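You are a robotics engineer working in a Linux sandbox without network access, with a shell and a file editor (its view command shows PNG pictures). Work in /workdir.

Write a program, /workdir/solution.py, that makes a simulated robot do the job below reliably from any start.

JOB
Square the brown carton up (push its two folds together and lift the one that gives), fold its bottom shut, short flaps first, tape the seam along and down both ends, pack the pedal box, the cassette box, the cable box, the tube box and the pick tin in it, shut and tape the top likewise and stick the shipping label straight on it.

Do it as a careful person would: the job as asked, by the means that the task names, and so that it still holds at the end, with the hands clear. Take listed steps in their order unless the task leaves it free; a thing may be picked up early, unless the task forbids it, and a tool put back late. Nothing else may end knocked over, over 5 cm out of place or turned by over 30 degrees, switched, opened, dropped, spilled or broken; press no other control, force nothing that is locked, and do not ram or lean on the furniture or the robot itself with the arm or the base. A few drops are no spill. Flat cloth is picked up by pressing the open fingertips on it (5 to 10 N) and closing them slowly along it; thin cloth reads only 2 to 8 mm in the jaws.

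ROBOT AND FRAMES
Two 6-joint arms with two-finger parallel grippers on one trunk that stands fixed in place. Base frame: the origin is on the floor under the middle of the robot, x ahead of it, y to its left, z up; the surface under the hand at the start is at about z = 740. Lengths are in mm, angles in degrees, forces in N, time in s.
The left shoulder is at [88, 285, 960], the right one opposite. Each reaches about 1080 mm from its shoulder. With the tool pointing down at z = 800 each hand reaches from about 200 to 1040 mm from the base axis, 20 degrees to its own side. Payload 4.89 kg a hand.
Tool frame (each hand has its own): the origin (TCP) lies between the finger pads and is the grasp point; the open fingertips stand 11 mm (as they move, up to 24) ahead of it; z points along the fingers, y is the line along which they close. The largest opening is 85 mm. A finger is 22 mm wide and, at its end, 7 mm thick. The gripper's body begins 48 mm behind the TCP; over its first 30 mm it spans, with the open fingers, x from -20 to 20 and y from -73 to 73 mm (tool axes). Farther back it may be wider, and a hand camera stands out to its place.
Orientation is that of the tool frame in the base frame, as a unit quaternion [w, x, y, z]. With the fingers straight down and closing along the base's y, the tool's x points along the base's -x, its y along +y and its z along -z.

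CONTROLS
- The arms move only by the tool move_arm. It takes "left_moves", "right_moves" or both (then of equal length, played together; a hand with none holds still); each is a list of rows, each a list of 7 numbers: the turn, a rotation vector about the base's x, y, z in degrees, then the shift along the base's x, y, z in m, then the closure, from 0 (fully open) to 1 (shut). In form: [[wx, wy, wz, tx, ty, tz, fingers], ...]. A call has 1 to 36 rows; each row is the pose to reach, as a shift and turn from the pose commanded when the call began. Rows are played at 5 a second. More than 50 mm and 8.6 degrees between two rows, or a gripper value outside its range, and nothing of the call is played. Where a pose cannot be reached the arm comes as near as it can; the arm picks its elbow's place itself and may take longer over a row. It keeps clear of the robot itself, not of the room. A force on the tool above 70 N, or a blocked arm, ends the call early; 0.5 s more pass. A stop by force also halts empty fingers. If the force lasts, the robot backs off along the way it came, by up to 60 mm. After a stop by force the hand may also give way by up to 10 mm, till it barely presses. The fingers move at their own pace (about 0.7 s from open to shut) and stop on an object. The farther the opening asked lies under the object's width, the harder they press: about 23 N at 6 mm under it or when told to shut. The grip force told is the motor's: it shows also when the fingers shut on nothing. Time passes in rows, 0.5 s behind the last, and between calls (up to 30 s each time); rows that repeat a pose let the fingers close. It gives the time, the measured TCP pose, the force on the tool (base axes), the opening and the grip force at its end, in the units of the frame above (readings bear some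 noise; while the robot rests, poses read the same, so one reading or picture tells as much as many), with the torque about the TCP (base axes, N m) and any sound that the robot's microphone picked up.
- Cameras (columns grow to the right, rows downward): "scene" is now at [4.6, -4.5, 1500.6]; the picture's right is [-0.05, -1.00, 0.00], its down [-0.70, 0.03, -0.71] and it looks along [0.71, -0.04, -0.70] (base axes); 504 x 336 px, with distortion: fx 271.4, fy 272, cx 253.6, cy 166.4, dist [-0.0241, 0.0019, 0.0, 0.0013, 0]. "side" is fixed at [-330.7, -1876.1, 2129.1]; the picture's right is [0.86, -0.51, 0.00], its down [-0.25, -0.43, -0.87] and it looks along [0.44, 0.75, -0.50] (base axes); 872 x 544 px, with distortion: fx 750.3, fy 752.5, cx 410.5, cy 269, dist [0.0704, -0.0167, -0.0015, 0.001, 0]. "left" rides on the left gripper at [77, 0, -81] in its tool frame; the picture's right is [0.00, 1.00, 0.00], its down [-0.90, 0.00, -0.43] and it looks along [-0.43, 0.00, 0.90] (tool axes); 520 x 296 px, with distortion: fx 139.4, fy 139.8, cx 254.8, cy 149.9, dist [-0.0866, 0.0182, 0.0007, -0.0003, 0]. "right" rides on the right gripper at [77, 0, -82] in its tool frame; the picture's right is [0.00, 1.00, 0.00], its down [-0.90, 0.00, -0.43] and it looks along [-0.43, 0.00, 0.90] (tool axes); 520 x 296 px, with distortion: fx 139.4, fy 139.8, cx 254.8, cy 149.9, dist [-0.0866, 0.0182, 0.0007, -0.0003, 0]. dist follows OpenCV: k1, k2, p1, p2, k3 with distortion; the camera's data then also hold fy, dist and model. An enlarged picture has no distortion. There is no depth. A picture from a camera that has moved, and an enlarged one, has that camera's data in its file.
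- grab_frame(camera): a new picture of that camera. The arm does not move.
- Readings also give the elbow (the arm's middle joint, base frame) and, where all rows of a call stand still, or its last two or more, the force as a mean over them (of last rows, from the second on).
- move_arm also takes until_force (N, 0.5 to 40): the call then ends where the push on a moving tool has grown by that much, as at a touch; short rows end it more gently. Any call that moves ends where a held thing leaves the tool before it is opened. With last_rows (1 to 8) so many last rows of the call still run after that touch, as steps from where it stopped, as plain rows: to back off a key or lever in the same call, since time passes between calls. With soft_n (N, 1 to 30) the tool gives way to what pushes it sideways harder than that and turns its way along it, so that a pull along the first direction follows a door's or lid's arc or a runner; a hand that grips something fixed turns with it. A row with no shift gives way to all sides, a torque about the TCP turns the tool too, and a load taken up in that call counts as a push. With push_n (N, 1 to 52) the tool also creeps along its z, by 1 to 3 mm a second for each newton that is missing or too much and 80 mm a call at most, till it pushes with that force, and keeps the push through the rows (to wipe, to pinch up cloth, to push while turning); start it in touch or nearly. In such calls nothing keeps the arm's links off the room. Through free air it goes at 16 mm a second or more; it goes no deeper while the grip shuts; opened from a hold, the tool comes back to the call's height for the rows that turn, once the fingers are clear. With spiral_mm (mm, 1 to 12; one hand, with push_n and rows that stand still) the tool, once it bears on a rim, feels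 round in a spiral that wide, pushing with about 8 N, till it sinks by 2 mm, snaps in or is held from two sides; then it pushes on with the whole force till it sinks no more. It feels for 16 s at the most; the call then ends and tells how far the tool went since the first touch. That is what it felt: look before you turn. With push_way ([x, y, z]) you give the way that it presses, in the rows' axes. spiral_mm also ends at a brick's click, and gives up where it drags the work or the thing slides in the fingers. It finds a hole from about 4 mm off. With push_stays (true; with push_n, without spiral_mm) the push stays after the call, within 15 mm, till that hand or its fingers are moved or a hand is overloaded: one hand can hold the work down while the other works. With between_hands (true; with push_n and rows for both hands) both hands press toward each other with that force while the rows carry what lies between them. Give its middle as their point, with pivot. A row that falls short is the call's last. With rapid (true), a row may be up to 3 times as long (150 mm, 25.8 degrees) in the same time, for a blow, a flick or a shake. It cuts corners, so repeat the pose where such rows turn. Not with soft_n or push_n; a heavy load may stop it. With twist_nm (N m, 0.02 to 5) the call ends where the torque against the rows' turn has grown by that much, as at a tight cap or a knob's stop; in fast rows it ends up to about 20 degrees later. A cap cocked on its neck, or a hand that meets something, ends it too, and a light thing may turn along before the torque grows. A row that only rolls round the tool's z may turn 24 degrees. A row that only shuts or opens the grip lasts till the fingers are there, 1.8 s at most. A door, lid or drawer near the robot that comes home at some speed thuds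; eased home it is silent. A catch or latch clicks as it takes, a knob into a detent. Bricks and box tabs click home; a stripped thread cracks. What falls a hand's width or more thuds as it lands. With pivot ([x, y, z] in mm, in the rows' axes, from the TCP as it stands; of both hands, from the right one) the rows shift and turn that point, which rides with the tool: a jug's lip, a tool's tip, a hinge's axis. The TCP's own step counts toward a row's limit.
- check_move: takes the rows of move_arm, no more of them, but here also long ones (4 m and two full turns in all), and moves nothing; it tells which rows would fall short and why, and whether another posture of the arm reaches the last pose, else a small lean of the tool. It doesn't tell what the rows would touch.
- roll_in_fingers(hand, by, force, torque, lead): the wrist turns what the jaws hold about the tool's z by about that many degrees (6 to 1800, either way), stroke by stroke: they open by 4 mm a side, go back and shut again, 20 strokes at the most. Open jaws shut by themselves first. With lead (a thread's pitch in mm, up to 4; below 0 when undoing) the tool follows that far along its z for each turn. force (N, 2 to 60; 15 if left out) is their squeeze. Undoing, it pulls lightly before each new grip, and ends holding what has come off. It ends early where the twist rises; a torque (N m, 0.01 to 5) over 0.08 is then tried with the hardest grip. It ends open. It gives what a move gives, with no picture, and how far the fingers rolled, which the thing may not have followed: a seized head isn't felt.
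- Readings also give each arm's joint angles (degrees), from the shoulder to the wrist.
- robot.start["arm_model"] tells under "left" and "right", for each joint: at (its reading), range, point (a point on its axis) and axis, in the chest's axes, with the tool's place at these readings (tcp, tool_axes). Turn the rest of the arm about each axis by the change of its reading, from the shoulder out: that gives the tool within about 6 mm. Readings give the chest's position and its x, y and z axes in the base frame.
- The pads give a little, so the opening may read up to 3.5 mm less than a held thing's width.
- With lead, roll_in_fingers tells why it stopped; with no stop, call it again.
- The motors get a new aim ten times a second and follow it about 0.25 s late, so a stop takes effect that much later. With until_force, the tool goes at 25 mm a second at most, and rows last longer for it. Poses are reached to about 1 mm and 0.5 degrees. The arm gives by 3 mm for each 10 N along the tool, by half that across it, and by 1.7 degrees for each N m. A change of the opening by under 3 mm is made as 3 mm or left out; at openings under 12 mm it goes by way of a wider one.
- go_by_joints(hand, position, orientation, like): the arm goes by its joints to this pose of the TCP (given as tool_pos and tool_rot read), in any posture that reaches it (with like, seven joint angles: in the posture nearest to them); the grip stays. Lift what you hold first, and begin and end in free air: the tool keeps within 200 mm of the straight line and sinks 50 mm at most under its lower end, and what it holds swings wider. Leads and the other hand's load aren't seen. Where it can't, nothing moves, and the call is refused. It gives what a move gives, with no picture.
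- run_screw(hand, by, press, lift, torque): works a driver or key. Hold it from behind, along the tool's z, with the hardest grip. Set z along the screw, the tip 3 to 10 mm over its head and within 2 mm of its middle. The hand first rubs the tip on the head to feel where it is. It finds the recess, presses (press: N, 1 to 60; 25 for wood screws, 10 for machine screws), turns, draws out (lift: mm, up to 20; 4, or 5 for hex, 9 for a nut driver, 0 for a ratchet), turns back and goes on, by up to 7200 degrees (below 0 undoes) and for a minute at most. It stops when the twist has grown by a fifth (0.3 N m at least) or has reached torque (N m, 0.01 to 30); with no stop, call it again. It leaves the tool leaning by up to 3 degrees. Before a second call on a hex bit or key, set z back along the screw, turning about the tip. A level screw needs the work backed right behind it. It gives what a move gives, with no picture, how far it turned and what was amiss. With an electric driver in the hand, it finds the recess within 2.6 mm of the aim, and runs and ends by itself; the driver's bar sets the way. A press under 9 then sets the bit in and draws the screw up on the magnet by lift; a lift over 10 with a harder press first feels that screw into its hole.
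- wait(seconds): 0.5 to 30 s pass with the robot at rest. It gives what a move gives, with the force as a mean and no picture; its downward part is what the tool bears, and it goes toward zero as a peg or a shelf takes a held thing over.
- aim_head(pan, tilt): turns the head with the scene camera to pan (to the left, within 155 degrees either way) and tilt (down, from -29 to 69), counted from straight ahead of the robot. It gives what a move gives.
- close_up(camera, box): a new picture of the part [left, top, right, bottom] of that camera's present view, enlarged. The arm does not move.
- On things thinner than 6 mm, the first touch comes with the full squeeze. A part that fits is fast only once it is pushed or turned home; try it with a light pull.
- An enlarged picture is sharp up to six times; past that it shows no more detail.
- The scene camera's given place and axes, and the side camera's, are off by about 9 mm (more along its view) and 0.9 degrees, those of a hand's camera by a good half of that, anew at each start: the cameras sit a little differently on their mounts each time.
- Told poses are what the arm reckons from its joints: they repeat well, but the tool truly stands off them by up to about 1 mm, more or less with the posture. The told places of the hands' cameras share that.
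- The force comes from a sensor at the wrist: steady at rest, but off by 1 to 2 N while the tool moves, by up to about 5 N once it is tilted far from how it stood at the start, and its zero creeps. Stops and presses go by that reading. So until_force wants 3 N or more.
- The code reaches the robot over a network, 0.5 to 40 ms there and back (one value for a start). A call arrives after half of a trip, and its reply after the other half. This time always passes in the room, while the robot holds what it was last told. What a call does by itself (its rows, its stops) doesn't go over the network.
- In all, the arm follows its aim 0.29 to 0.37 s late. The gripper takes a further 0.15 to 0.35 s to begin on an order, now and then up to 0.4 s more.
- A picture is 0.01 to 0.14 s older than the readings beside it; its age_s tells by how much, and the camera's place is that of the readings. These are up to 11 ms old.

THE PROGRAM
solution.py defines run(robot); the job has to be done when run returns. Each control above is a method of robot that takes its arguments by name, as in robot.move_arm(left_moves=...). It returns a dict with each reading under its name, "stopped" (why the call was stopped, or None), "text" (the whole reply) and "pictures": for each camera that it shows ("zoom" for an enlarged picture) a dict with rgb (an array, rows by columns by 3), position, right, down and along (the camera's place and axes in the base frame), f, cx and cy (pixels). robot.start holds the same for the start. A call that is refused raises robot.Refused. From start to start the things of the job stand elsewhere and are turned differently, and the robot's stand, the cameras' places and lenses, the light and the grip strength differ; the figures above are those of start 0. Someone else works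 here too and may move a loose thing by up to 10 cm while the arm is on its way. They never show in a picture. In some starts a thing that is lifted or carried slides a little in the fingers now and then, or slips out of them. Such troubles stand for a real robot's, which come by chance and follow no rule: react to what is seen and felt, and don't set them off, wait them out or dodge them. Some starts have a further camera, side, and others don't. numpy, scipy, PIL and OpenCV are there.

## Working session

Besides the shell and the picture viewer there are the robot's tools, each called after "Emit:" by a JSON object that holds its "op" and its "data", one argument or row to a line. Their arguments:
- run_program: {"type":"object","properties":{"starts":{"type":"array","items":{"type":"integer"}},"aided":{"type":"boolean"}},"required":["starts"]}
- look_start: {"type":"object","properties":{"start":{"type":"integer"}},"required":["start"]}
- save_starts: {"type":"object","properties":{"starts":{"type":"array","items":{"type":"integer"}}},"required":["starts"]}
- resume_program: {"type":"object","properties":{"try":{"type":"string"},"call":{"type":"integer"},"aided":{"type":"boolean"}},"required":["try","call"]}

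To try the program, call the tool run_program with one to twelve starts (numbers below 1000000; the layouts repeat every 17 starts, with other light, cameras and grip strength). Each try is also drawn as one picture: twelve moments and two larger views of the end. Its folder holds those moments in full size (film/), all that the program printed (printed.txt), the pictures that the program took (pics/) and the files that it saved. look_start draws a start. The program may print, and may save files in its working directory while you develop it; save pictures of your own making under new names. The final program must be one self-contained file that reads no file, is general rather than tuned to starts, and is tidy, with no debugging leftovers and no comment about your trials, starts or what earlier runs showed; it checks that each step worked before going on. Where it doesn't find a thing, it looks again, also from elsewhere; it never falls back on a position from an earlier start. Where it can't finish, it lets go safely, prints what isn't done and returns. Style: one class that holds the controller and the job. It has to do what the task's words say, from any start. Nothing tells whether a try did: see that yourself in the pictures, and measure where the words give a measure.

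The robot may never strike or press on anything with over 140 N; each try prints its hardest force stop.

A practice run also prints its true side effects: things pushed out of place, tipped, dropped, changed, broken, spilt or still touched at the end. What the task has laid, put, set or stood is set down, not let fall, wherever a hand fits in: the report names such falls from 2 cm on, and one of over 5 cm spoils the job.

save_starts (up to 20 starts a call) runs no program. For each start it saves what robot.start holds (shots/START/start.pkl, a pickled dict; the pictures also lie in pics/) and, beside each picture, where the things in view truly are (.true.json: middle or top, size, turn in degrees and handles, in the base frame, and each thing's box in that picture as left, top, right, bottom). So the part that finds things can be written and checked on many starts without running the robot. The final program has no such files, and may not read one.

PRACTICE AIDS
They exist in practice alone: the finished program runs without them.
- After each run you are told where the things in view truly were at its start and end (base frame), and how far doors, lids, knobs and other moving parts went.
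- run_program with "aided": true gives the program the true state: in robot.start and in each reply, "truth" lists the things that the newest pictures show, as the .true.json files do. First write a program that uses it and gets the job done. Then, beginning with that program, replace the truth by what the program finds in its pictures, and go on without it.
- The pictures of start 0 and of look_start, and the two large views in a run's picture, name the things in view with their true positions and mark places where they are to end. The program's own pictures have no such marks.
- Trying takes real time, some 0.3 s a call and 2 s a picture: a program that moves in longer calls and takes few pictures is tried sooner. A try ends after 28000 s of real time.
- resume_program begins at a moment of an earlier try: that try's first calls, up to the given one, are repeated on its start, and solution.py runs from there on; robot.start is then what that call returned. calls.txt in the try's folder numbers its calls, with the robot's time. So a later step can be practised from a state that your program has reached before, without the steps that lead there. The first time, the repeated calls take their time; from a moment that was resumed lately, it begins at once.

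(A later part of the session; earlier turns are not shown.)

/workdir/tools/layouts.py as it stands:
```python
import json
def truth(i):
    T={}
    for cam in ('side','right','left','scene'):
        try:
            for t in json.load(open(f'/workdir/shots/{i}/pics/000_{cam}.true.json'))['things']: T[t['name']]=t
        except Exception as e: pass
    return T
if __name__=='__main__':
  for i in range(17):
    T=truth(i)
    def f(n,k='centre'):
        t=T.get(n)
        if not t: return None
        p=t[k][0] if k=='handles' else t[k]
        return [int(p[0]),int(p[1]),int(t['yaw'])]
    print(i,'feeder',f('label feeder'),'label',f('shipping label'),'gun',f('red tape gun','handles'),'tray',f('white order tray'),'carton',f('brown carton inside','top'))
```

```bash
cd /workdir && sed -n 1,330p src/3_job.py
```

```text
    # --------------------------------------------------------------------------- squaring it up

    def plan_squaring(self):
        """Where there is room to square the carton up, and a function for how crowded a place is for it."""
        room, tall_room, edge = self.map_table()
        rim = outline(FLAT_HALF_WIDTH, FLAT_HALF_LENGTH, 20)

        def cost(state):
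            place = Place(vec(*state[:2], 0), state[2])
            folds, walls = at(place, ENDS * FLAT_HALF_LENGTH), at(place, ENDS * HALF_LENGTH - X * 30)
            return (10 * cramped(room(at(place, rim)), 12) + cramped(room(folds), 35) + cramped(tall_room(folds), 75)
                    + cramped(tall_room(walls), 90) + 5 * cramped(folds[:, 0], edge + 70)
                    + 5 * cramped(state[0], edge + 95) + np.sum(((state - vec(705, 0, 0)) / vec(7, 9, 2)) ** 2))

        def crowding(place):
            return 20 * cramped(room(at(place, rim)), 12) + cramped(place.p[0], edge + 100)

        x, y, yaw = min(product(range(660, 781, 10), range(-100, 101, 10), range(-20, 21, 5)), key=cost)
        return Place(vec(x, y, 0), yaw), crowding

    def plan_standing(self):
        """Choose where the erected carton is turned over, and where it is worked on."""
        room, tall_room, edge = self.map_table()

        def cost(middle, hands, needed, give):
            return (cramped(room(middle), 155) + cramped(tall_room(middle + hands), needed)
                    + cramped(middle[0], edge + 100) + np.sum(((middle - (705, -15, 0)) / (4, give, 1)) ** 2))

        walls = np.vstack([ENDS @ rot(Z, yaw).T * HALF_LENGTH for yaw in (0, 25, WORK_YAW)])
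        spots = [vec(x, y, 0) for x, y in product(range(670, 716, 5), range(-50, 71, 5))]
        self.turning_spot = min(spots, key=lambda spot: cost(spot, outline(65, 160, 30), 45, 12))
        self.work_spot = Place(min((spot for spot in spots if spot[1] <= 10),
                                   key=lambda spot: cost(spot, walls, 80, 3)), WORK_YAW)

    def slide_flat_carton(self, goal, crowding):
        """Slide and turn the flat carton under two fingertips, stroke by stroke."""
        def on_top(place, hand, height):
            point = at(Place(place.p, place.yaw - skew), (0, 105 * SIDE[hand], height))
            return touching(point, -Z, rot(X, -15 * SIDE[hand]) @ down())

        for _ in range(8):
            start = self.find(FLAT)
            if distance(start, goal) < 15 and abs(wrap(start.yaw - goal.yaw)) < 5:
                return
            stroke = sliding_route(start, goal, crowding)[:8]
            skew = (stroke[-1].yaw + start.yaw) / 2
            self.move(**{hand: [Pose(reachable(hand, on_top(start, hand, 0).p, 220), opening=SHUT),
                                on_top(start, hand, 45), Pose()] for hand in SIDE})
            if same_place(self.recheck(FLAT), start):
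                unloaded = {hand: self.force(hand) for hand in SIDE}
                self.move(**{hand: [on_top(start, hand, 10), Pose()] for hand in SIDE}, step=12)
                heights = {hand: 10 - self.bear(hand, -Z, 7, unloaded[hand], 2.5, 6) for hand in SIDE}
                self.move(**{hand: [on_top(place, hand, heights[hand]) for place in stroke] for hand in SIDE}, step=15)
                self.places[FLAT] = stroke[-1]
            self.park(LEFT, RIGHT)
        raise RuntimeError("the flat carton does not slide into place")

    def push_folds(self, flat, firmness):
        """Push the folds together until the right one rises, and follow it up."""
        self.move(frame=flat, step=20, **{hand: [on_fold(hand, FLAT_HALF_LENGTH + 10, 8)] for hand in SIDE})
        self.move([on_fold(LEFT, FLAT_HALF_LENGTH + gap, 4) for gap in (10, -2)],
                  [on_fold(RIGHT, FLAT_HALF_LENGTH + gap, 7) for gap in (10, -2)], flat, step=4)
        left, right = [], []
        for angle, squeeze in ((8, 4 + firmness), (16, 8 + firmness), (26, 4), (35, 2), (45, 1.5), (55, 1), (65, 0),
                               (75, 0), (90, 0)):
            y, lean = FLAT_HALF_LENGTH - 74 * (1 - cos(angle)) - squeeze, np.interp(angle, (45, 85), (15, 40))
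            left.append(on_fold(LEFT, y, 4 + 14 * (sin(lean) - sin(15)), lean))
            right.append(on_fold(RIGHT, y, 2 + 148 * sin(angle), np.interp(angle, (35, 90), (15, 60))))
        self.move(left, right, flat, step=10)

    def take_by_end_walls(self, flat):
        """Change to a hold on both end walls without letting the carton fold up again."""
        self.hold = Hold(*flat.p[:2], flat.yaw, LYING, LOW_PITCH, 115)
        outward = rot(Z, flat.yaw) @ Y
        self.go(LEFT, self.off(LEFT, outward * 15 + Z * 40), step=20)
        near, *nearer = (on_end_wall(LEFT, LYING, LOW_PITCH, gap) for gap in (136, 124, 115))
        self.go(LEFT, shifted(near, Z * 10)._replace(opening=SHUT), *nearer, frame=flat, step=20)
        middle, high = vec(0, -116, LYING), Z * 60
        first, upright = on_fold(RIGHT, 0, 0, 60), on_end_wall(RIGHT, LYING, 0, 0)
        corner = rot(Y, LOW_PITCH) @ X * 42
        way = [touching(middle + high, Y, between(first, upright, share).R) for share in np.linspace(0, 1, 13)]
        way += [touching(middle + high + (corner - high) * share, Y, rot(Y, LOW_PITCH * share) @ upright.R)
                for share in np.linspace(0, 1, 9)[1:]]
        way += [touching(middle + corner * (1 - share), Y, rot(Y, LOW_PITCH) @ upright.R, OPEN * share)
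                for share in np.linspace(0, 1, 7)[1:]]
        self.go(RIGHT, *way, frame=flat, step=8, turn=8.5)
        self.carry(gap=110)

    def open_carton(self, firmness):
        """From the flat carton to a square one that lies on its side between the hands."""
        self.plan_standing()
        goal, crowding = self.plan_squaring()
        self.slide_flat_carton(goal, crowding)
        flat = self.approach(FLAT, lambda place: self.move(frame=place, **{
            hand: [on_fold(hand, FLAT_HALF_LENGTH + 10, z) for z in (150, 60, 60)] for hand in SIDE}), LEFT, RIGHT)
        if distance(flat, goal) > 25:
            raise RuntimeError("the flat carton has been moved")
        self.push_folds(flat, next(firmness))
        self.take_by_end_walls(flat)
        lying = shifted(flat, Z * LYING)
        size = (2 * FLAT_HALF_WIDTH, 2 * HALF_LENGTH, 2 * HALF_WIDTH)
        found = spot_box(self.look(SCENE, lying.p, 560), lying, size, 12, 3)
        if found.fit < 0.35 or self.squeeze() < 2:
            self.carry(gap=170, step=8)
            raise RuntimeError("the carton did not open")

    def overfold(self, angle):
        """Shear the held carton past square, so that its creases spring back to square."""
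        shears = np.linspace(0, angle, 9)
        shifts = [rot(Z, self.hold.yaw) @ vec(sin(shear), cos(shear) - 1, 0) * 110
                  for shear in (*shears[1:], *shears[-2::-1])]
        self.move(step=12, **{hand: [self.off(hand, shift * SIDE[hand]) for shift in shifts] for hand in SIDE})

    def square_up(self):
        """From the flat carton to a square one that stands bottom up."""
        self.attempt(self.open_carton, iter((0, 2, 3, 1)), tries=4)
        self.tip_over(157)
        self.overfold(52)
        self.set_down(BOTTOM_UP)
        self.level, self.height = BOTTOM_UP, BOTTOM_UP + HINGE + 2
        self.bring_to_work()

    # ------------------------------------------------------------- the carton between the hands

    def carry(self, step=20, **changes):
        """Move the hands as one pair on the carton's end walls."""
        start, self.hold = self.hold, self.hold._replace(**changes)
        turn = abs(self.hold.yaw - start.yaw) + abs(self.hold.pitch - start.pitch)
        holds = [Hold(*hold) for hold in np.linspace(start, self.hold, int(turn / 7.5) + 2)[1:]]
        self.move(**{hand: [holding(hand, hold) for hold in holds] for hand in SIDE}, step=step)

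    def squeeze(self):
        """The force with which the hands press the carton between them."""
        return (self.force(LEFT) - self.force(RIGHT)) @ rot(Z, self.hold.yaw) @ Y / 2

    def flank(self, pitch):
        """Bring the hands beside the standing carton's end walls."""
        def beside(place, up):
            return Hold(*place.p[:2], place.yaw, self.level + up, pitch, 140)

        self.find(CARTON)
        place = self.approach(CARTON, lambda seen: self.move(
            **{hand: [holding(hand, beside(seen, 130))] for hand in SIDE}), LEFT, RIGHT)
        self.hold = beside(place, 130)
        self.carry(level=self.level, step=40)

    def seize(self, pitch):
        """With the hands beside the end walls: pitch them and take hold."""
        self.carry(pitch=pitch)
        idle = self.squeeze()
        self.carry(gap=110)
        if self.squeeze() - idle < 3:
            raise RuntimeError("the carton is not between the hands")

    def set_down(self, level):
        self.carry(level=level + 8)
        self.carry(level=level, step=4)
        self.carry(gap=128, step=6)

    def tip_over(self, level):
        """Turn the held carton by a quarter in the air, its near side upward."""
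        self.carry(level=level)
        self.carry(x=self.turning_spot[0], y=self.turning_spot[1], yaw=0, pitch=LOW_PITCH + 90)

    def bring_to_work(self):
        """With the hands beside the standing carton: set it on the work spot."""
        level = self.hold.level
        self.seize(-10)
        self.carry(level=level + 6)
        self.carry(x=self.work_spot.p[0], y=self.work_spot.p[1], yaw=self.work_spot.yaw)
        self.set_down(level)
        self.carry(level=level + 50, gap=145)
        self.places[CARTON], self.hold = self.work_spot, None
        self.park(LEFT, RIGHT)
        self.find(CARTON)

    def on_work_spot(self, place):
        return distance(place, self.work_spot) < 24 and abs(place.yaw - self.work_spot.yaw) < 8

    def centre_carton(self):
        """Find the standing carton, and fetch it back if it has been moved off the work spot."""
        if not self.on_work_spot(self.find(CARTON)):
            self.flank(-10)
            self.bring_to_work()

    def approach_carton(self, hover, *hands):
        self.centre_carton()
        place = self.approach(CARTON, hover, *hands)
        if not self.on_work_spot(place):
            raise RuntimeError("the carton has been moved")
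        return place

    def turn_upright(self):
        """Two quarter turns, from bottom up to bottom down."""
        def take_hold():
            self.flank(LOW_PITCH)
            self.seize(LOW_PITCH)

        self.attempt(take_hold)
        self.tip_over(157)
        self.set_down(LYING)
        self.seize(LOW_PITCH)
        self.tip_over(110)
        self.set_down(UPRIGHT + 2)
        self.level, self.height = UPRIGHT, UPRIGHT + HINGE + 2
        self.bring_to_work()

    # ---------------------------------------------------------------------------------- the flaps

    def fold_short_flaps(self):
        """Crease both short flaps, then hold them shut: the right hand lies across one, the left presses the other."""
        hinge = self.level + HINGE

        def creasing(hand, angle, back=0.0, up=0.0):
            side, lean = SIDE[hand], 40 if hand == LEFT else np.interp(angle, (0, 60), (0, 10))
            return rolling_on_flap(vec(0, (110 + back) * side, hinge + up), Y * side, angle, 54,
                                   rot(X, -lean * side) @ down(-90 * side), 40, angle / 45)

        def across(angle, lean, up=0.0):
            point, _ = on_flap(vec(-33, -110, hinge), -Y, angle, 63)
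            return tips_at(point + vec(0, -2 * cos(angle), up), rot(X, lean) @ down(), OPEN, (0, -46))

        def pressing(angle, back=0.0, up=0.0):
            return rolling_on_flap(vec(6, 110 + back, hinge + up), Y, angle, 60, rot(X, -55) @ down(-90), SHUT,
                                   angle / 30)

        def hover(place):
            self.move([Pose(vec(0, 190, hinge + 130), rot(X, -40) @ down(-90), 40)],
                      [Pose(vec(0, -150, hinge + 120), down(90), 40)], place)

        carton = self.approach_carton(hover, LEFT, RIGHT)
        self.move(frame=carton, **{hand: [creasing(hand, 0, 22), creasing(hand, 0, 10)] for hand in SIDE})
        self.move(frame=carton, step=15, **{hand: [creasing(hand, angle) for angle in range(0, 101, 10)]
                                            for hand in SIDE})
        self.move(frame=carton, step=30, **{hand: [*(creasing(hand, angle) for angle in (80, 60, 40)),
                                                   creasing(hand, 30, 10, 25)] for hand in SIDE})
        carton = self.recheck(CARTON)
        self.move([pressing(35, 10, 35), pressing(35)], [across(35, 0, 35), across(35, 0)], carton, step=30)
        angles = range(40, 91, 10)
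        self.move([pressing(angle) for angle in (*angles, 99)],
                  [*(across(angle, min(14, 0.7 * (angle - 35))) for angle in (*angles, 94)),
                   *(across(94 + 3 * share, 14 - 14 * share) for share in (0.25, 0.5, 0.75, 1))], carton, step=15)

    def fold_long_flaps(self, splayed):
        """Fold the far long flap with the left hand, then the near one with the right, which ends on both."""
        hinge = self.level + HINGE + CARD

        def on_far(angle, y=42.0, back=0.0):
            point, inward = on_flap(vec(74, y, hinge), X, angle, np.interp(angle, (0, 30), (68, 62)))
            return touching(point + X * back + inward * angle / 30, inward, rot(Y, 25) @ rot(X, -30) @ down(-90))

        def on_near(angle, back=0.0, up=0.0):
            point, _ = on_flap(vec(-74, -30, hinge), -X, angle, np.interp(angle, (0, 60), (65, 56)))
            return tips_at(point + vec(18 - back, 0, up), rot(X, 25) @ down(90), 36, (11, 0))

        carton = self.places[CARTON]
        along = rot(Z, carton.yaw) @ Y
        self.go(LEFT, self.off(LEFT, Z * 35 + along * 45), self.off(LEFT, Z * 40 + along * 90),
                placed(carton, on_far(0, 160, 30)))
        carton = self.recheck(CARTON)
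        self.go(LEFT, on_far(0, back=25), on_far(0, back=5), frame=carton)
        angles = (0, 5, 10, 15, *range(20, 91, 10))
        if not self.move([placed(carton, on_far(angle)) for angle in angles],
                         [self.off(RIGHT, -Z * np.interp(angle, (0, 40), (0, 6))) for angle in angles],
                         step=15, until_force=14):
            raise RuntimeError("the far long flap jams")
        self.move([self.off(LEFT, -Z * 7)], [self.off(RIGHT, Z * 100), placed(carton, on_near(-splayed, 12, 50)),
                                             placed(carton, on_near(-splayed, 12))])
        if not self.go(RIGHT, *(on_near(angle) for angle in (*range(-splayed, 91, 10), 94)),
                       frame=carton, step=15, until_force=15):
            raise RuntimeError("the near long flap jams")

    def shut(self, splayed):
        """Fold the upper flaps shut, the short ones first; the left hand is left holding them."""
        self.height = self.level + HINGE + 2
        self.fold_short_flaps()
        self.fold_long_flaps(splayed)
        carton, self.height = self.places[CARTON], self.level + LID
        axes = rot(Z, carton.yaw)
        self.go(LEFT, self.off(LEFT, axes @ vec(0, 10, 25)), placed(carton, on_seam(self.height, 17)), step=20)
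        unloaded = self.force(LEFT)
        self.go(LEFT, on_seam(self.height, -3), frame=carton, step=10)
        self.go(RIGHT, self.off(RIGHT, axes @ vec(0, -15, 30)), self.off(RIGHT, axes @ vec(-150, -40, 70)),
                Pose(vec(600, -420, TRAVEL), down(90)))
        self.hold_seam(unloaded)

    def hold_seam(self, unloaded):
        """Make the left hand's touch on the long flaps a firm one, and see that they are down under it."""
        self.bear(LEFT, -Z, 15, unloaded, 2.0, 7)
        pressed, seen = self.force(LEFT)[2] - unloaded[2], self.glance(CARTON)
        if not seen or pressed < 9 or self.pose(LEFT).p[2] > on_seam(self.height, 5).p[2]:
            raise RuntimeError("the flaps are not shut")
        self.places[CARTON] = seen

    def splay_near_flap(self):
        """Bend the near long flap outward, out of the packing hand's way, while the far one is held."""
        def astride(hand, angle=0.0, up=0.0, opening=30.0):
            side, swing = SIDE[hand], rot(Y, SIDE[hand] * angle)
            hinge = vec(74 * side, 35 * side, UPRIGHT + HINGE + CARD)
            return Pose(hinge + swing @ vec(2 * side, 0, 69 + up), swing @ down(-90 * side), opening)

        carton = self.approach_carton(lambda seen: self.move(
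            frame=seen, **{hand: [astride(hand, up=90), astride(hand, up=55)] for hand in SIDE}), LEFT, RIGHT)
        if not self.move([astride(LEFT)], [astride(RIGHT)], carton, step=20, until_force=8):
            raise RuntimeError("the fingers do not get astride the long flaps")
        self.grip(SHUT, LEFT, RIGHT)
        self.go(RIGHT, *(astride(RIGHT, angle, 0, SHUT) for angle in (*np.linspace(0, 75, 11), 66, 56, 47, SPLAY)),
                frame=carton)
        self.grip(30, RIGHT)
        self.go(RIGHT, astride(RIGHT, SPLAY, 65), frame=carton)
        self.grip(30, LEFT)
        self.go(LEFT, astride(LEFT, up=65), frame=carton)
        self.park(LEFT, RIGHT)

    # ------------------------------------------------------------------------------------- taping

    def approach_gun(self, hover):
        place = self.approach(GUN, hover, RIGHT)
        self.gun_home = self.gun_home or place
        return place

    def turn_gun(self, goal_of):
        """Slide the tape gun round on the table, from where it is found to the place that follows from that."""
        def upright(place, up=0.0):
            return placed(place, Pose(vec(25, 0, 2 + up), down()))

        place = self.approach_gun(lambda seen: self.go(
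            RIGHT, upright(seen, 230)._replace(opening=45), upright(seen, 90), Pose()))
        if not self.go(RIGHT, upright(place), step=20, until_force=8):
```

```bash
cd /workdir && sed -n 330,650p src/3_job.py
```

```text
        if not self.go(RIGHT, upright(place), step=20, until_force=8):
            raise RuntimeError("the fingers do not get round the tape gun's handle")
        self.grip(8, RIGHT)
        self.places[GUN] = goal_of(place)
        self.go(RIGHT, upright(self.places[GUN]), step=12, turn=4)
        self.grip(45, RIGHT)
        self.park(RIGHT)
        self.find(GUN)

    def take_gun(self):
        """Grip the tape gun and lift it."""
        def hover(place):
            over = placed(place, gun_grip())
            self.go(RIGHT, Pose(reachable(RIGHT, over.p, 250), down(90), 45), shifted(over, Z * 110), Pose())

        if wrist_slack(self.find(GUN)) < 12:
            self.turn_gun(within_wrist_range)
        grip = placed(self.approach_gun(hover), gun_grip())
        self.go(RIGHT, shifted(grip, Z * 60))
        if not self.go(RIGHT, grip, step=15, until_force=12):
            raise RuntimeError("the fingers do not get round the tape gun's handle")
        self.grip(8, RIGHT)
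        if not 12 < self.pose(RIGHT).opening < 28:
            raise RuntimeError("the tape gun's handle is not in the fingers")
        self.loads[RIGHT], self.first_hub = Load(GUN, grip._replace(opening=50)), self.look_at_hub()
        self.go(RIGHT, self.off(RIGHT, Z * 70), step=15)
        self.go(RIGHT, self.off(RIGHT, Z * 85))

    def look_at_hub(self):
        hand = self.pose(RIGHT)
        return hub_offset(self.look(RIGHT, hand.p + hand.R @ vec(50, 0, 40), 380), hand)

    def check_grip_on_gun(self):
        """Look how the tape gun sits in the fingers by now; gives that grip."""
        slide = self.look_at_hub() - self.first_hub
        grip = gun_grip(slide * (np.hypot(slide[0], slide[2]) > 5 or abs(slide[3]) > 3))
        self.loads[RIGHT] = Load(GUN, placed(self.places[GUN], grip)._replace(opening=50))
        return grip

    def run_tape(self):
        """One strip: up the far end wall, along the seam and down the near end wall, where it is cut."""
        carton, top, grip = self.places[CARTON], self.height, gun_grip()
        along = rot(Z, carton.yaw) @ Y

        def roll(*way, **options):
            """Take the roller through points (along the seam, over the top, the handle's lean)."""
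            poses = (with_roller_at(grip, y, top + z, lean) for y, z, lean in way)
            return self.go(RIGHT, *poses, frame=carton, **options)

        roll((-185, 0, -5), (-185, 0, -5), step=30, turn=6)
        grip = self.check_grip_on_gun()
        if angle_between(grip, gun_grip()) > 15 or distance(grip, gun_grip()) > 35:
            raise RuntimeError("the tape gun has slid in the fingers")

        # The tape sticks where the roller presses, so each face is felt for first. Corners are passed clear.
        roll((-145, -53, -5), step=30)
        unloaded = self.force(RIGHT)
        roll((-124, -53, -5), step=6)
        carton = shifted(carton, along * (self.bear(RIGHT, along, 6.5, unloaded, 0.6, 12) - 2))
        roll((-122, -4, -5), step=10)
        roll((-127, 2, -5), (-126, 11, -5), (-118, 19, -5), (-105, 19, -5), (-105, 19, -5), step=6)
        unloaded = self.force(RIGHT)
        roll((-105, 12, -5), step=4)
        grip = shifted(grip, X * self.bear(RIGHT, -Z, 7, unloaded, 2.5, 12))
        if not roll((-20, 12, 0), step=10, until_force=8):
            self.go(RIGHT, self.off(RIGHT, Z * 15), step=10)
            roll((-20, 24, 0), (-20, 12, 0), step=10)

        # Now the tape holds the flaps, and the left hand makes way and keeps the carton from sliding.
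        self.go(LEFT, self.off(LEFT, Z * 20 + along * 10), placed(carton, beside_seam(top, 22)))
        idle = self.force(LEFT)
        self.go(LEFT, beside_seam(top, -8), frame=carton, step=6)
        self.bear(LEFT, -Z, 26, idle, 2.3, 8)
        roll((60, 10.5, 25), (104, 9, 42), step=12)
        roll((114, 12, 46), (124, 11, 52), (133, 6, 58), (133, -6, 58), step=6)
        unloaded = self.force(RIGHT)
        roll((124, -8, 58), step=6)
        carton = shifted(carton, -along * (self.bear(RIGHT, -along, 6.5, unloaded, 0.8, 12) - 2))
        roll((122, -51, 58), step=6)

        # Tilting the gun brings its blade onto the tape.
        roll((122, -51, 50), turn=3)
        self.heard = ""
        for lean in range(47, 28, -3):
            roll((122, -51, lean), turn=1.5)
            if "snap" in self.heard:
                break
        else:
            raise RuntimeError("the tape does not tear off")
        roll((150, -48, lean + 3), step=10)
        self.go(LEFT, self.off(LEFT, vec(30, 60, 60)))
        self.park(LEFT)

    def is_taped(self):
        """Look at the seam and both end walls; the far one shows only to the right hand's camera."""
        carton, top = self.find(CARTON), self.height
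        view = self.look(SCENE, carton.p + Z * top / 2, 480)
        covers = [tape_cover(view, carton, (0, -105, top), (0, 105, top)),
                  tape_cover(view, carton, (0, HALF_LENGTH, top - 10), (0, HALF_LENGTH, top - 38))]
        self.go(RIGHT, Pose(at(carton, (-115, -288, top + 110)), rot(X, 25) @ down(), OPEN), Pose())
        view = self.look(RIGHT, at(carton, (0, -HALF_LENGTH, top - 25)), 300)
        covers.append(tape_cover(view, carton, (0, -HALF_LENGTH, top - 10), (0, -HALF_LENGTH, top - 38)))
        self.park(RIGHT)
        return min(covers) > 0.8

    def lay_strip(self):
        """Tape the seam. The left hand holds the flaps down, from folding them or anew."""
        if distance(self.aim[LEFT], placed(self.places[CARTON], on_seam(self.height, -6))) > 25:
            self.park(LEFT)
            carton = self.approach_carton(lambda seen: self.go(LEFT, on_seam(self.height, 110, 60), frame=seen), LEFT)
            unloaded = self.force(LEFT)
            self.go(LEFT, on_seam(self.height, 15, 60), on_seam(self.height, -3), frame=carton, step=10)
            self.hold_seam(unloaded)
        self.take_gun()
        self.run_tape()
        self.check_grip_on_gun()
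        self.put_back(RIGHT)
        self.park(RIGHT)
        if not self.is_taped():
            raise RuntimeError("the tape does not cover the seam and both ends")

    def tidy_gun(self):
        place = self.find(GUN)
        if distance(place, self.gun_home) > 15 or abs(wrap(place.yaw - self.gun_home.yaw)) > 6:
            self.turn_gun(lambda _: self.gun_home)

    def tape(self):
        self.gun_home = None
        self.attempt(self.lay_strip, tries=4, hands=[RIGHT])
        self.attempt(self.tidy_gun)

    # ------------------------------------------------------------------------------------ packing

    def inspect(self, point):
        """Look down on a point of the carton's frame from three sides, and note how the items there lie."""
        carton, views = self.places[CARTON], []
        for x, y, yaw in ((35, -45, 0), (35, 75, 0), (45, -40, -90)):
            eye = reachable(LEFT, at(carton, point + vec(x, y, 0)), 220)
            self.go(LEFT, Pose(eye, down(carton.yaw + yaw), OPEN), Pose())
            view = self.look(LEFT, at(carton, (*point[:2], 30)), 520)
            views.append(seen_from(carton, without_tools(view, self.places)))
        for item in ITEMS:
            found = spot_in_space(views, item)
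            if found and found.fit > 0.6:
                self.boxes[item.name] = found.place

    def on_tray(self, item, grasp):
        """The hand's pose with an item at its place on the tray."""
        (x, y, _), yaw = self.places[item.name]
        return placed(Place(vec(x, y, TRAY_FLOOR), wrap(yaw, 180)), grasp.grip)

    def lift_item(self, item, grasp, pose):
        """Take an item from just above it, and lift it higher than the flaps."""
        if not self.go(LEFT, pose, step=10, until_force=8):
            raise RuntimeError(f"the fingers do not get round the {item.name}")
        self.grip(grasp.size[1] - 8, LEFT)
        if abs(self.pose(LEFT).opening - grasp.size[1]) > 5:
            raise RuntimeError(f"the {item.name} is not in the fingers")
        self.loads[LEFT] = Load(item.name, self.on_tray(item, grasp))
        self.go(LEFT, self.off(LEFT, Z * 10), self.off(LEFT, Z * 35), self.off(LEFT, Z * 125),
                Pose(reachable(LEFT, pose.p, OVER_FLAPS + grasp.grip.p[2], pose.R)))
        return grasp

    def pick(self, item):
        """Take an item that stands on the tray."""
        grasp = grasp_on(item.size, item.depth, 16)

        def hover(place):
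            pose = self.on_tray(item, grasp)
            self.go(LEFT, pose._replace(p=reachable(LEFT, place.p, 220)), shifted(pose, Z * (item.depth + 60)), Pose())

        self.find(item.name)
        self.approach(item.name, hover, LEFT)
        self.go(LEFT, self.off(LEFT, -Z * 45))
        return self.lift_item(item, grasp, self.on_tray(item, grasp))

    def locate(self, item):
        """Look for a fallen item, in the carton first; gives how it lies, in the carton's frame."""
        carton, last = self.places[CARTON], self.places[item.name].p
        view = without_tools(self.look(SCENE, MIDDLE, 1300), self.places)
        glimpses = [middle_of(view, patch, 30) for patch in blobs(coloured(view.rgb, item.colour), 3)]
        glimpses.sort(key=lambda point: np.linalg.norm(point - (carton.p + last) / 2))
        self.boxes.pop(item.name, None)
        for point in (carton.p, *glimpses, last, *at(carton, outline(170, 200, 200)[::2])):
            self.inspect((point - carton.p) @ rot(Z, carton.yaw))
            if item.name in self.boxes:
                if not is_inside(self.boxes[item.name].p):
                    self.inspect(self.boxes[item.name].p)
                return self.boxes[item.name]
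        raise RuntimeError(f"the {item.name} is nowhere to be seen")

    def retrieve(self, item):
        """Take an item from wherever it has fallen; None if it lies well in the carton, out of the fingers' reach."""
        carton, box = self.places[CARTON], self.locate(item)
        others = [other for other in self.boxes.values() if other is not box]
        room, grasp, pose = best_grasp(box, others, 2 - carton.yaw)
        if room < -1 and is_packed(box):
            self.park(LEFT)
            return None
        del self.boxes[item.name]
        pose = placed(carton, pose)
        self.go(LEFT, pose._replace(p=reachable(LEFT, raised(pose, 230).p, 230, pose.R)),
                raised(pose, max(140, pose.p[2] + 45)))
        return self.lift_item(item, grasp, pose)

    def stow(self, item, grasp):
        """Lower the held item into the carton until it stands on something, let go and see how it lies."""
        room, box, goal = best_slot(grasp, [box for box in self.boxes.values() if is_inside(box.p)])
        if room < -4:
            raise RuntimeError(f"there is no room for the hand with the {item.name}")
        entry = raised(goal, OVER_FLAPS + grasp.grip.p[2])
        self.go(LEFT, entry, frame=self.places[CARTON])
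        carton = self.recheck(CARTON)
        self.go(LEFT, entry, raised(goal, max(120 + grasp.grip.p[2], goal.p[2] + 30)), frame=carton, step=30)
        if self.go(LEFT, raised(goal, goal.p[2] + 25), frame=carton, step=10, until_force=8):
            self.go(LEFT, Pose(goal.p - Z * 12), frame=carton, step=8, until_force=4)
        if self.pose(LEFT).p[2] > goal.p[2] + 28:
            self.go(LEFT, entry, frame=carton)
            raise RuntimeError(f"the {item.name} does not go down into the carton")
        self.let_go(LEFT, goal.opening)
        self.boxes[item.name] = box
        self.go(LEFT, raised(goal, goal.p[2] + 40), frame=carton, step=10)
        self.go(LEFT, entry, frame=carton)
        self.inspect(np.zeros(3))
        self.park(LEFT)
        if not is_packed(self.boxes[item.name]):
            raise RuntimeError(f"the {item.name} does not lie well in the carton")

    def pack_item(self, item, ways_to_take):
        self.centre_carton()
        grasp = next(ways_to_take)(item)
        if grasp:
            self.stow(item, grasp)

    def pack(self):
        self.attempt(self.splay_near_flap)
        for item in ITEMS:
            self.attempt(self.pack_item, item, iter([self.pick] + 4 * [self.retrieve]), tries=5)

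    # ---------------------------------------------------------------------------------- the label

    def take_label(self):
        """Pinch the label where it stands out over the feeder's edge, and lift it off."""
        def pinch(back=0.0, up=0.0):
            return tips_at(vec(-66 - back, 0, 7 + up), pinching(0, 25))._replace(opening=36)

        def hover(place):
            self.go(RIGHT, Pose(reachable(RIGHT, at(place, (-140, 0, 0)), 295), down(place.yaw - 90), 36),
                    placed(place, pinch(55, 80)), Pose())

        self.centre_carton()
        self.find(LABEL)
        place = self.approach(LABEL, hover, RIGHT)
        if not self.go(RIGHT, pinch(40), pinch(), frame=place, step=10, until_force=6):
            raise RuntimeError("the fingers do not get round the label's end")
        self.grip(SHUT, RIGHT)
        self.go(RIGHT, self.off(RIGHT, rot(Z, place.yaw) @ vec(-17, 0, 170)), step=8)
        self.go(RIGHT, Pose(vec(650, -400, TRAVEL), pinching(50, 45)), Pose(vec(700, -200, TRAVEL), pinching(100, 45)),
                step=25, turn=5)
        if self.glance(LABEL):
            raise RuntimeError("the label is still on its feeder")

    def stick_label(self):
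        """Let the label's far end touch, lay the rest down over it, let go and dab it on."""
        self.attempt(self.take_label)
        carton, top, R = self.recheck(CARTON), self.height + 2, pinching(90, 45)

        def laying(y, height, opening=SHUT):
            return tips_at(vec(-36, y, top + height), R)._replace(opening=opening)

        def dabbing(y, height):
            return tips_at(vec(-36, y, top + height), rot(X, -15) @ down(-90))

        self.go(RIGHT, laying(25, 160), frame=carton, step=25, turn=5)
        self.go(RIGHT, laying(25, 123), *(laying(80 - 136 * cos(angle), 136 * sin(angle)) for angle in (50, 35, 20, 5)),
                frame=carton, step=8)
        self.go(LEFT, dabbing(50, 100), dabbing(50, 15), frame=carton)
        unloaded = self.force(LEFT)
        self.go(LEFT, dabbing(50, -2), frame=carton, step=5)
        depth = -2 - self.bear(LEFT, -Z, 8, unloaded, 2.0, 6)
        self.go(RIGHT, *[laying(-56, 14, 12)] * 4, laying(-90, 18, 12), frame=carton, step=5)
        self.go(RIGHT, self.off(RIGHT, vec(-25, -50, 70)), Pose(vec(700, -300, TRAVEL), pinching(100, 45)))
        self.park(RIGHT)
        for y in (68, 25, 0, -25, -48, -68):
            self.go(LEFT, self.off(LEFT, Z * 14), placed(carton, dabbing(y, 12)))
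            self.go(LEFT, dabbing(y, depth), Pose(), frame=carton, step=6)
        self.park(LEFT)
        carton = self.find(CARTON)
        found = spot_block(self.look(SCENE, carton.p + Z * top, 420), "white", LABEL_SIZE, self.height)
        if not found or found.fit < 0.8 or abs(wrap(found.place.yaw - carton.yaw - 90, 180)) > 5:
            raise RuntimeError("the label does not lie flat and straight on the carton")

    # ------------------------------------------------------------------------------------ the job

    def steps(self):
        return [("look the table over", lambda: self.attempt(self.survey)),
                ("square the carton up", self.square_up),
                ("fold the bottom shut", lambda: self.attempt(self.shut, 0)),
                ("tape the bottom", self.tape),
                ("turn the carton upright", self.turn_upright),
                ("pack the five things", self.pack),
                ("fold the top shut", lambda: self.attempt(self.shut, 40)),
                ("tape the top", self.tape),
                ("stick the label on", self.stick_label)]

    def work(self):
        steps = self.steps()
        for index, (_, step) in enumerate(steps):
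            try:
                step()
            except Exception as trouble:
                print(f"Giving up: {trouble}. Not done: {'; '.join(name for name, _ in steps[index:])}.")
                with suppress(RuntimeError):
                    self.release(LEFT, RIGHT)
                return
        print("The carton is packed, taped and labelled.")


def run(robot):
    CartonPacker(robot).work()
```

```bash
cd /workdir && cat tmp/gundev.py; cat dev.py; cat tools/dry.py
```

```text
import sys; sys.path.insert(0,'/workdir')
from dev import *
def heading_of(v): return np.degrees(np.arctan2(v[1],v[0]))
class G(Dev):
    data=[]
    def true_pose(s):
        t=s.T.get('red tape gun')
        if not t: return None
        p=vec(*t['handles'][0])-Z*s.table; c=vec(*t['centre'])-Z*s.table-p
        def f(v):
            R=turned(v); return [*(R@vec(91,16,0)-c), np.degrees(np.arccos(np.clip(R[2,2],-1,1)))-t['tilt'], wrap(heading_of(R[:,0])-t['yaw'])]
        r=min((least_squares(f,rotvec(rot(Z,t['yaw'])@rot(X,a))) for a in (10,80,170,-80,-10,-170)),key=lambda r:r.cost)
        return Box(p,turned(r.x),None)
    def locate_gun(s):
        s.T.pop('red tape gun',0)
        view=s.look(SCENE,vec(730,-200,0),1000)
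        pts=[middle_of(view,m,30) for m in blobs(coloured(view.rgb,'red'),6)]
        pts=[p for p in pts if p[1]<120 and p[0]<1050]
        if not pts: raise RuntimeError('gun gone')
        point=np.mean(pts[:2],0); views=[s.look(SCENE,point,600)]
        for x,y,yaw in ((30,-70,0),(30,70,0),(0,40,90)):
            s.go(RIGHT,Pose(reachable(RIGHT,point+vec(x,y,0),290),down(yaw),OPEN),Pose())
            views.append(s.look(RIGHT,point,640))
        g=s.true_pose(); s.data.append((views,g,dict(s.places),s.height))
        pickle.dump([([v._replace(rgb=v.rgb.clip(0,255).astype(np.uint8)) for v in vs],*r) for vs,*r in s.data],open('gun.pkl','wb'))
        if not g: raise RuntimeError('no truth')
        s.log('lies',g.p,heading_of(g.R[:,0]),'up',100*g.R[2])
        return g
    def topple_gun(s,gun):
        nose=heading_of(gun.R[:,0]); frame=Place(gun.p+gun.R[:,0]*25,nose); yaw=0 if abs(nose)<100 else 180
        side=np.sign(gun.R[:,2]@rot(Z,nose)@Y)
        def astride(up,tilt=0): return tips_at(Z*max(up-10,up+5-frame.p[2]),rot(X,tilt*side)@down(yaw),28)._replace(opening=None)
        s.go(RIGHT,astride(230)._replace(opening=55),astride(70),Pose(),frame=frame)
        if not s.go(RIGHT,astride(0),frame=frame,step=15,until_force=8): raise RuntimeError('blocked')
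        s.grip(8,RIGHT); s.log('opening',s.pose(RIGHT).opening)
        s.go(RIGHT,astride(12,42),frame=frame,turn=5); s.grip(65,RIGHT)
        s.go(RIGHT,s.off(RIGHT,-s.aim[RIGHT].R[:,2]*70),step=12); s.park(RIGHT)
    def hang_gun(s,gun,goal):
        nose,flipped=heading_of(gun.R[:,0]),gun.R[2,2]<0
        facing=0 if abs(nose)<100 else 180; nose=wrap(nose+facing)-facing
        def on_handle(p,yaw,lean): return tips_at(p,rot(Z,yaw)@rot(Y,-lean)@down(facing),22)._replace(opening=None)
        end=gun.p-gun.R[:,0]*24-Z*2; ahead=rot(Z,nose)@X; grip=on_handle(end,nose,48)
        s.go(RIGHT,Pose(reachable(RIGHT,end,280),down(nose+facing),45),shifted(grip,Z*200),shifted(grip,Z*60),Pose())
        if not s.go(RIGHT,grip,step=15,until_force=10): raise RuntimeError('blocked')
        s.grip(8,RIGHT); s.log('opening',s.pose(RIGHT).opening)
        s.loads[RIGHT]=Load(GUN,grip)
        top=reachable(RIGHT,end+ahead*70,400,grip.R)-Z*40
        s.go(RIGHT,on_handle(end+ahead*25+Z*130,nose,48),on_handle(top-Z*100,nose,48),on_handle(top,nose,48),step=15)
        last=wrap(goal.yaw+180*flipped+facing-45)+45-facing; over=vec(*goal.p[:2],top[2])
        s.go(RIGHT,*(on_handle(over,yaw,22) for yaw in np.linspace(nose,last,5)),step=20,turn=6)
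        def laying(angle):
            lean=48-38*flipped*min(1,angle/65)
            return on_handle(at(goal,(-45+285*(1-cos(angle)),0,268*sin(angle)+2)),last,-lean if flipped else lean)
        s.go(RIGHT,shifted(laying(65),rot(Z,goal.yaw)@vec(-60,0,50)),*map(laying,(65,50,35,20,8,0)),step=12)
        s.let_go(RIGHT,45); s.go(RIGHT,s.off(RIGHT,Z*100)); s.park(RIGHT)
    def recover(s):
        for _ in range(5):
            gun=s.locate_gun(); nose=heading_of(gun.R[:,0]); goal=within_wrist_range(s.gun_home)
            if abs(gun.R[2,1])>0.7: s.topple_gun(gun)
            elif gun.R[2,2]<0.98 or abs(wrap(nose-goal.yaw))>30 or distance(gun,goal)>90: s.hang_gun(gun,goal)
            else: s.park(RIGHT); return
        raise RuntimeError('not recovered')
    def drop(s,phase,back=False):
        """phase 0..1 lift, 1..2 swing"""
        c,top,grip=s.places[CARTON],s.height,gun_grip(); s.take_gun(); a=s.aim[RIGHT]
        pose=lambda y,z,l: placed(c,with_roller_at(grip,y,top+z,l))._replace(opening=8)
        rest=s.loads[RIGHT].rest._replace(opening=8)
        if back:
            s.go(RIGHT,pose(-165,60,-5),pose(-20,60,0),pose(150,60,34),step=30,turn=6); a=s.aim[RIGHT]; b=shifted(a,Z*np.clip(400-a.p[2],0,130))
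            keys=[b,b._replace(p=reachable(RIGHT,rest.p,330)),shifted(rest,Z*200)]; step,turn=45,8
        else: keys=[shifted(rest,Z*60),a,pose(-165,60,-5)]; step,turn=30,6; s.go(RIGHT,keys[0])
        way=[keys[0]]
        for u,v in zip(keys,keys[1:]):
            n=int(max(distance(u,v)/step,angle_between(u,v)/turn))+1; way+=[between(u,v,(i+1)/n) for i in range(n)]
        k=max(1,int(phase*len(way))); s.loads.pop(RIGHT); s.log('DROP',phase,back,way[min(k,len(way)-1)].p)
        way=[w._replace(opening=50 if i>=k-1 else 8) for i,w in enumerate(way[:k+3])]
        s.go(RIGHT,*way,Pose(),Pose()); s.park(RIGHT)
import time, pickle, traceback
import packer
from packer import *
np.set_printoptions(precision=1, suppress=True, linewidth=220)
def fmt(v):
    if isinstance(v,(float,np.floating)): return f'{v:.2f}' if abs(v)<2 else f'{v:.1f}'
    if isinstance(v,Place): return f'({v.p[0]:.0f},{v.p[1]:.0f},{v.yaw:.1f})'
    if isinstance(v,(tuple,list)): return '('+' '.join(fmt(x) for x in v)+')'
    return str(v)
class Dev(CartonPacker):
    verbose=False
    def __init__(s, robot):
        s.T={}; s.n=0; s.t0=time.time(); s.collect(robot.start); s.fmax=0; super().__init__(robot)
    def collect(s,r):
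        for t in r.get('truth') or []: s.T[t['name'].replace('brown carton ','')]=dict(t,stamp=s.n)
    def call(s,control,**a):
        s.n+=1; r=super().call(control,**a); s.collect(r)
        side='left hand' in (r.get('stopped') or '') and 'left the tool' in r['stopped'] and LEFT not in s.loads
        if r.get('stopped') and 'by as much as was asked' not in r['stopped'] and not side: print(f'[{s.n}] STOP',r['stopped'][:150])
        if control=='move_arm' and 'short' in r['text']: print(f'[{s.n}] SHORT',[l[:200] for l in r['text'].split('\n') if 'short' in l])
        h=[l for l in r['text'].split('\n') if 'heard' in l and 'rip' not in l]
        if h: (s.note if 'snap' in h[0] else s.log)(h[0][:80])
        if r.get('stopped') and 'left the tool' in r['stopped'] and s.loads and not side:
            s.log('SLIP',[l.name for l in s.loads.values()],[s.pose(k).p for k in s.loads],'since',r['t']-s.gripped)
        if not s.loads and 't' in r: s.gripped=r['t']
        if s.trace and control=='move_arm': s.snap()
        return r
    trace=None
    def snap(s):
        cam,p,span=s.trace; n=s.n; s.T0=dict(s.T); v=s.look(cam,p,span); cv2.imwrite(f'tr_{n:03d}.png',v.rgb[...,::-1].clip(0,255)); s.n=n
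        new={k:t for k,t in s.T.items() if t['stamp']>n}
        t=new.get('inside'); fl=' '.join(f"{k.replace(' flap','').replace('bottom','b').replace('top','t')}={t['now']:.0f}" for k,t in sorted(new.items()) if 'flap' in k and abs(t['now'])>3)
        s.log('F',s.force(LEFT),s.force(RIGHT),t and (vec(*t['top'][:2]),t['yaw']),fl)
        for t in new.values(): t['stamp']=n
    def note(s,*a):
        line=' '.join([f"[{s.n}] t={s.state['t']:.0f}",*map(fmt,a)])
        print(line,file=open('notes.txt','a'))
        if s.verbose and a[0]!='glance': print(line)
    def log(s,*a): print(f"[{s.n}] t={s.state['t']:.0f}",*map(fmt,a))
    def true(s,k,key='centre'): return vec(*s.T[k][key])-Z*s.table
    def true_flat(s):
        t=s.T['inside']; return Place(vec(*t['top'][:2],0)+rot(Z,t['yaw']+90)@vec(45,-75,0),t['yaw']+90)
    def true_gun(s):
        t=s.T['red tape gun']; return Place(vec(*t['handles'][0])-Z*s.table,t['yaw'])
    def glance(s,name,*a,**k):
        sight=s.sights[name]; fits=[]
        def spy(view,p):
            f=sight.spot(view,p); fits.append(f); return f
        s.sights[name]=sight._replace(spot=spy)
        try: r=super().glance(name,*a,**k)
        finally: s.sights[name]=sight
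        s.note('glance',name,*([fits[-1].place,fits[-1].fit] if fits[-1] else []))
        s.misses+=r is None
        if (r is None and s.misses<6 and not (name==LABEL and s.level)) or (name in s.watch): s.log('see' if r else 'MISS',name,*([fits[-1].place,fits[-1].fit] if fits[-1] else []))
        return r
    watch=(); misses=0
    def play(s,first=0,last=99):
        for k,(name,step) in enumerate(s.steps()):
            if first<=k<=last:
                try: step()
                except Exception:
                    s.log('FAILED',k,traceback.format_exc()[-500:]); return False
                s.note('DONE',k,name,f'real {time.time()-s.t0:.0f}',*([s.wall()] if s.T else []))
                pickle.dump({a:getattr(s,a,None) for a in KEEP},open(f'state{k}.pkl','wb'))
        s.log('ALL DONE'); return True
    def push_folds(s,flat,*a):
        if s.T: s.note('flat err',err(flat,s.true_flat()))
        return super().push_folds(flat,*a)
    def check_grip_on_gun(s):
        g=super().check_grip_on_gun(); s.note('gun grip',s.first_hub,g.p-gun_grip().p,angle_between(g,gun_grip())); return g
    def inspect(s,point):
        old=dict(s.boxes); super().inspect(point)
        for k,b in s.boxes.items():
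            if b is not old.get(k): s.note('inspect',k,b.p,b.size,rotvec(b.R))
    def drift(s,place):
        seen=s.glance(CARTON)
        return seen and ((seen.p-place.p)@rot(Z,place.yaw),seen.yaw-place.yaw)
    def calibrate(s):
        super().calibrate(); s.note('mounts',np.concatenate(list(s.mounts.values())))
    def wall(s):
        k=max(('left wall','right wall','back wall'),key=lambda k:s.T.get(k,{'stamp':-1})['stamp']); t=s.T.get(k)
        return t and ('wall',t['now'] if k!='back wall' else 180-t['now'])
    def restore(s,run,k):
        for a,v in pickle.load(open(f'/workdir/runs/{run}/state{k}.pkl','rb')).items(): setattr(s,a,v)
KEEP='boxes table aim lenses gains mounts places level height hold work_spot turning_spot gun_home'.split()
def err(a,b,period=360): return f"({(a.p-b.p)[0]:.1f},{(a.p-b.p)[1]:.1f},{wrap(a.yaw-b.yaw,period):.1f})"

class Dropper(Dev):
    """emulates slips: drops[name]=share of the way from the tray to the entry (>1: on the way down)"""
    drops={}
    def stow(s,item,grasp):
        if item.name in s.drops:
            share=s.drops.pop(item.name); _,box,goal=best_slot(grasp,[b for b in s.boxes.values() if abs(b.p[0])<78 and abs(b.p[1])<114])
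            a=s.aim[LEFT]; e=placed(s.places[CARTON],raised(goal,OVER_FLAPS+grasp.grip.p[2]))._replace(opening=a.opening)
            s.loads.pop(LEFT); way=[between(a,e,k) for k in np.linspace(0,1,12)[1:]]+[e]*3
            k=int(share*11); way=[w._replace(opening=OPEN if i>=k-2 else a.opening) for i,w in enumerate(way)]
            s.go(LEFT,*way); raise RuntimeError('emulated drop of '+item.name)
        super().stow(item,grasp)
    def inspect(s,point):
        n=s.n; super().inspect(point); c=s.places[CARTON]; S=getattr(s,'S',[]); s.S=S; truth={}
        for it in ITEMS:
            t=s.T.get(it.name)
            if t and t['stamp']>n:
                truth[it.name]=tr=((vec(*t['centre'])-Z*s.table-c.p)@rot(Z,c.yaw),t['size'],round(wrap(t['yaw']-c.yaw,180)),t['tilt'])
                s.note('   true',it.name,*tr)
        S.append((s.n,c,truth)); pickle.dump(S,open('inspections.pkl','wb'))
    def packing(s,items=ITEMS):
        for item in items:
            try: s.attempt(s.pack_item,item,iter([s.pick]+4*[s.retrieve]),tries=4)
            except RuntimeError as e: s.log('FAILED',item.name,e); s.release(LEFT); continue
            b=s.boxes[item.name]; s.log('packed',item.name,b.p,b.size)
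import sys,io,contextlib,traceback; sys.path[:0]=['/workdir','/workdir/tools']
import kin, packer
from packer import *
from layouts import truth
np.set_printoptions(precision=0,suppress=True,linewidth=200)
packer.spot_box=lambda v,n,*a: Found(n,1); packer.tape_cover=lambda *a:1; packer.hub_offset=lambda *a: np.zeros(4); packer.spot_block=lambda *a: Found(Place(vec(0,0,0),140),1); packer.coloured=lambda *a: np.ones((30,30),bool)
packer.spot_in_space=lambda *a: None
import warnings; warnings.simplefilter('ignore')
def gun_gap(gun,pts):
    l=(pts-gun.p)@rot(Z,gun.yaw); r=np.hypot(*(l[:,:2]-GUN_HUB[:2]).T)-53; z=np.abs(l[:,2])-29
    return min((np.hypot(r.clip(0),z.clip(0))+np.maximum(r,z).clip(None,0)).min(),*(gap_to(Box(vec(*c),np.eye(3),b),l).min() for c,b in(((8,0,0),(135,20,32)),((205,-15,0),(80,60,56)))))
class Fk(kin.Fake):
    stage=''; Refused=KeyError
    def __init__(s): s.bad={}; super().__init__()
    def reply(s):
        r=super().reply(); r['text']='heard: snap'; return r
    def flag(s,k,v):
        k=(s.stage,k); s.bad[k]=min(s.bad.get(k,999),round(v))
    def trace(s,h,rows):
        p0,R0=s.pose[h]; q=s.q[h].copy(); out=[]; A=kin.ARM[h]
        for r in rows:
            p=p0+vec(*r[3:6])*1000; R=turned(r[:3])@R0; q,e,m=A.follow([(p,R)],q)[0]; q[2]=max(q[2],3); out.append((q.copy(),e,m))
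            if p[2]<960: s.room(h,p-Z*740,R,85*(1-r[6]))
        return out,(p,R)
    def room(s,h,p,R,op):
        d=s.d; pts=p+hand_outline(round(op/5)*5)@R.T; gaps={}
        if not(h==RIGHT and s.fn&{'turn_gun','take_gun','run_tape','put_back'}): gaps['gun']=gun_gap(d.places[GUN],pts)
        if 'take_label' not in s.fn: L=d.places[LABEL]; gaps['feeder']=gap_to(Box(L.p-Z*37,rot(Z,L.yaw),(165,120,76)),pts).min()
        for it in ITEMS:
            if it.name not in d.boxes and it.name!=d.now: P=d.places[it.name]; gaps[it.name]=gap_to(Box(P.p,rot(Z,P.yaw),it.size),pts).min()
        for k,v in gaps.items():
            if v<10: s.flag(h[0]+' '+k,v)
    def move_arm(s,**a):
        tr={}; fn=[f.name for f in traceback.extract_stack() if f.filename.endswith('packer.py') and f.name not in('move','send','go','call','<lambda>','grip','approach','carry')]; s.stage='/'.join(fn[-2:]); s.fn=set(fn)
        for h in SIDE:
            rows=a.get(h+'_moves')
            if not rows: continue
            tr[h],s.pose[h]=s.trace(h,rows); n=len(rows); s.q[h]=tr[h][-1][0]; s.g[h]=max(rows[-1][6],0)
            for q,e,m in tr[h]:
                if e>1: s.flag(h[0]+' reach',-e)
                if m.min()<2.5: s.flag(f'{h[0]} j{m.argmin()+1}',m.min())
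                if abs(q[4])<12 or abs(q[4])>168: s.flag(h[0]+' sing',min(abs(q[4]),180-abs(q[4])))
                low=kin.ARM[h].fk(q)[2][3:,2].min()
                if low<822: s.flag(h[0]+' low',low)
        for i in range(0,n,2):
            C=[kin.caps(h,tr[h][i][0] if h in tr else s.q[h]) for h in SIDE]
            big=min(kin.gap(C[0][:3],C[1])[0],kin.gap(C[0],C[1][:3])[0])
            if big<35: s.flag('armgap',big)
            g=kin.gap(*C)[0]
            if g<0: s.flag('gap',g)
        s.t+=n/5+.5; return s.reply()
    def aim_head(s,**a): return s.reply()
class Dry(CartonPacker):
    now=None
    def __init__(s,i):
        super().__init__(Fk()); T=s.T=truth(i); s.i=i; s.robot.d=s
        for it in ITEMS: t=T.get(it.name) or T['pedal box']; s.places[it.name]=Place(vec(*t['centre'])-Z*740,t['yaw'])
        t=T['brown carton inside']; s.places[FLAT]=Place(vec(*t['top'][:2],0)+rot(Z,t['yaw']+90)@vec(45,-75,0),wrap(t['yaw']+90))
        t=T.get('red tape gun',dict(handles=[[717,-412,769]],yaw=0)); s.places[GUN]=Place(vec(*t['handles'][0])-Z*740,t['yaw'])
        t=T.get('shipping label',dict(centre=[857,-545,815],yaw=-90)); s.places[LABEL]=Place(vec(*t['centre'])-Z*740,wrap(t['yaw']+90,180))
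    def find(s,n): s.places[n]=s.places[n]._replace(yaw=wrap(s.places[n].yaw)); return s.places[n]
    def glance(s,n,*a): return None if n==LABEL and s.aim[RIGHT].opening==0 else s.places[n]
    def hold_seam(s,u): pass
    def attempt(s,step,*a,**k): return step(*a)
    def bear(s,*a): return 0
    def survey(s): s.park(LEFT,RIGHT)
    def pick(s,item): s.now=item.name; return super().pick(item)
    def squeeze(s): return 9 if s.hold.gap<114 else 0
    def look(s,*a): return View(np.zeros((30,30,3),np.float32),vec(0,0,700),np.eye(3),100,vec(0,0))
    def pose(s,h):
        p=super().pose(h); return p._replace(opening=p.opening+8 if h==LEFT else 20)
    def map_table(s):
        gun,label=s.places[GUN],s.places[LABEL]; discs=[(at(gun,(x,0,0)),14) for x in range(-55,80,15)]+[(at(gun,GUN_HUB),55),(at(gun,GUN_ROLLER),20),(label.p,85)]
        v=View(np.zeros((1000,1000,3)),vec(730,0,10000),np.diag([1.,-1,-1]),10000,vec(500,500)); t=s.T.get('white order tray') or dict(centre=np.mean([s.places[i.name].p for i in ITEMS],0),yaw=s.places['pedal box'].yaw,size=[240,300,12])
        tall=silhouette(v,[at(s.places[it.name],block(it.size)) for it in ITEMS]); tray=silhouette(v,[at(Place(vec(*t['centre'][:2],0),t['yaw']),block(t['size']))])
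        return room_around(v,tall|tray,discs),room_around(v,tall,discs),[548,536,602,550,430,428,492,476,592,592,546,578,586,606,546,602,586][s.i]
def dry(i):
    o=io.StringIO()
    with contextlib.redirect_stdout(o):
        d=Dry(i)
        try:
            for name,step in d.steps(): step()
        except Exception: print(traceback.format_exc()[-400:])
        print(i,'turn',d.turning_spot[:2],'work',d.work_spot.p[:2],'t',round(d.robot.t),'|','; '.join(f'{k[0]} {k[1]} {v}' for k,v in d.robot.bad.items()))
    return o.getvalue()
if __name__=='__main__':
    from multiprocessing import Pool
    for o in Pool(2).map(dry,eval(sys.argv[1])): print(o,end='')
```

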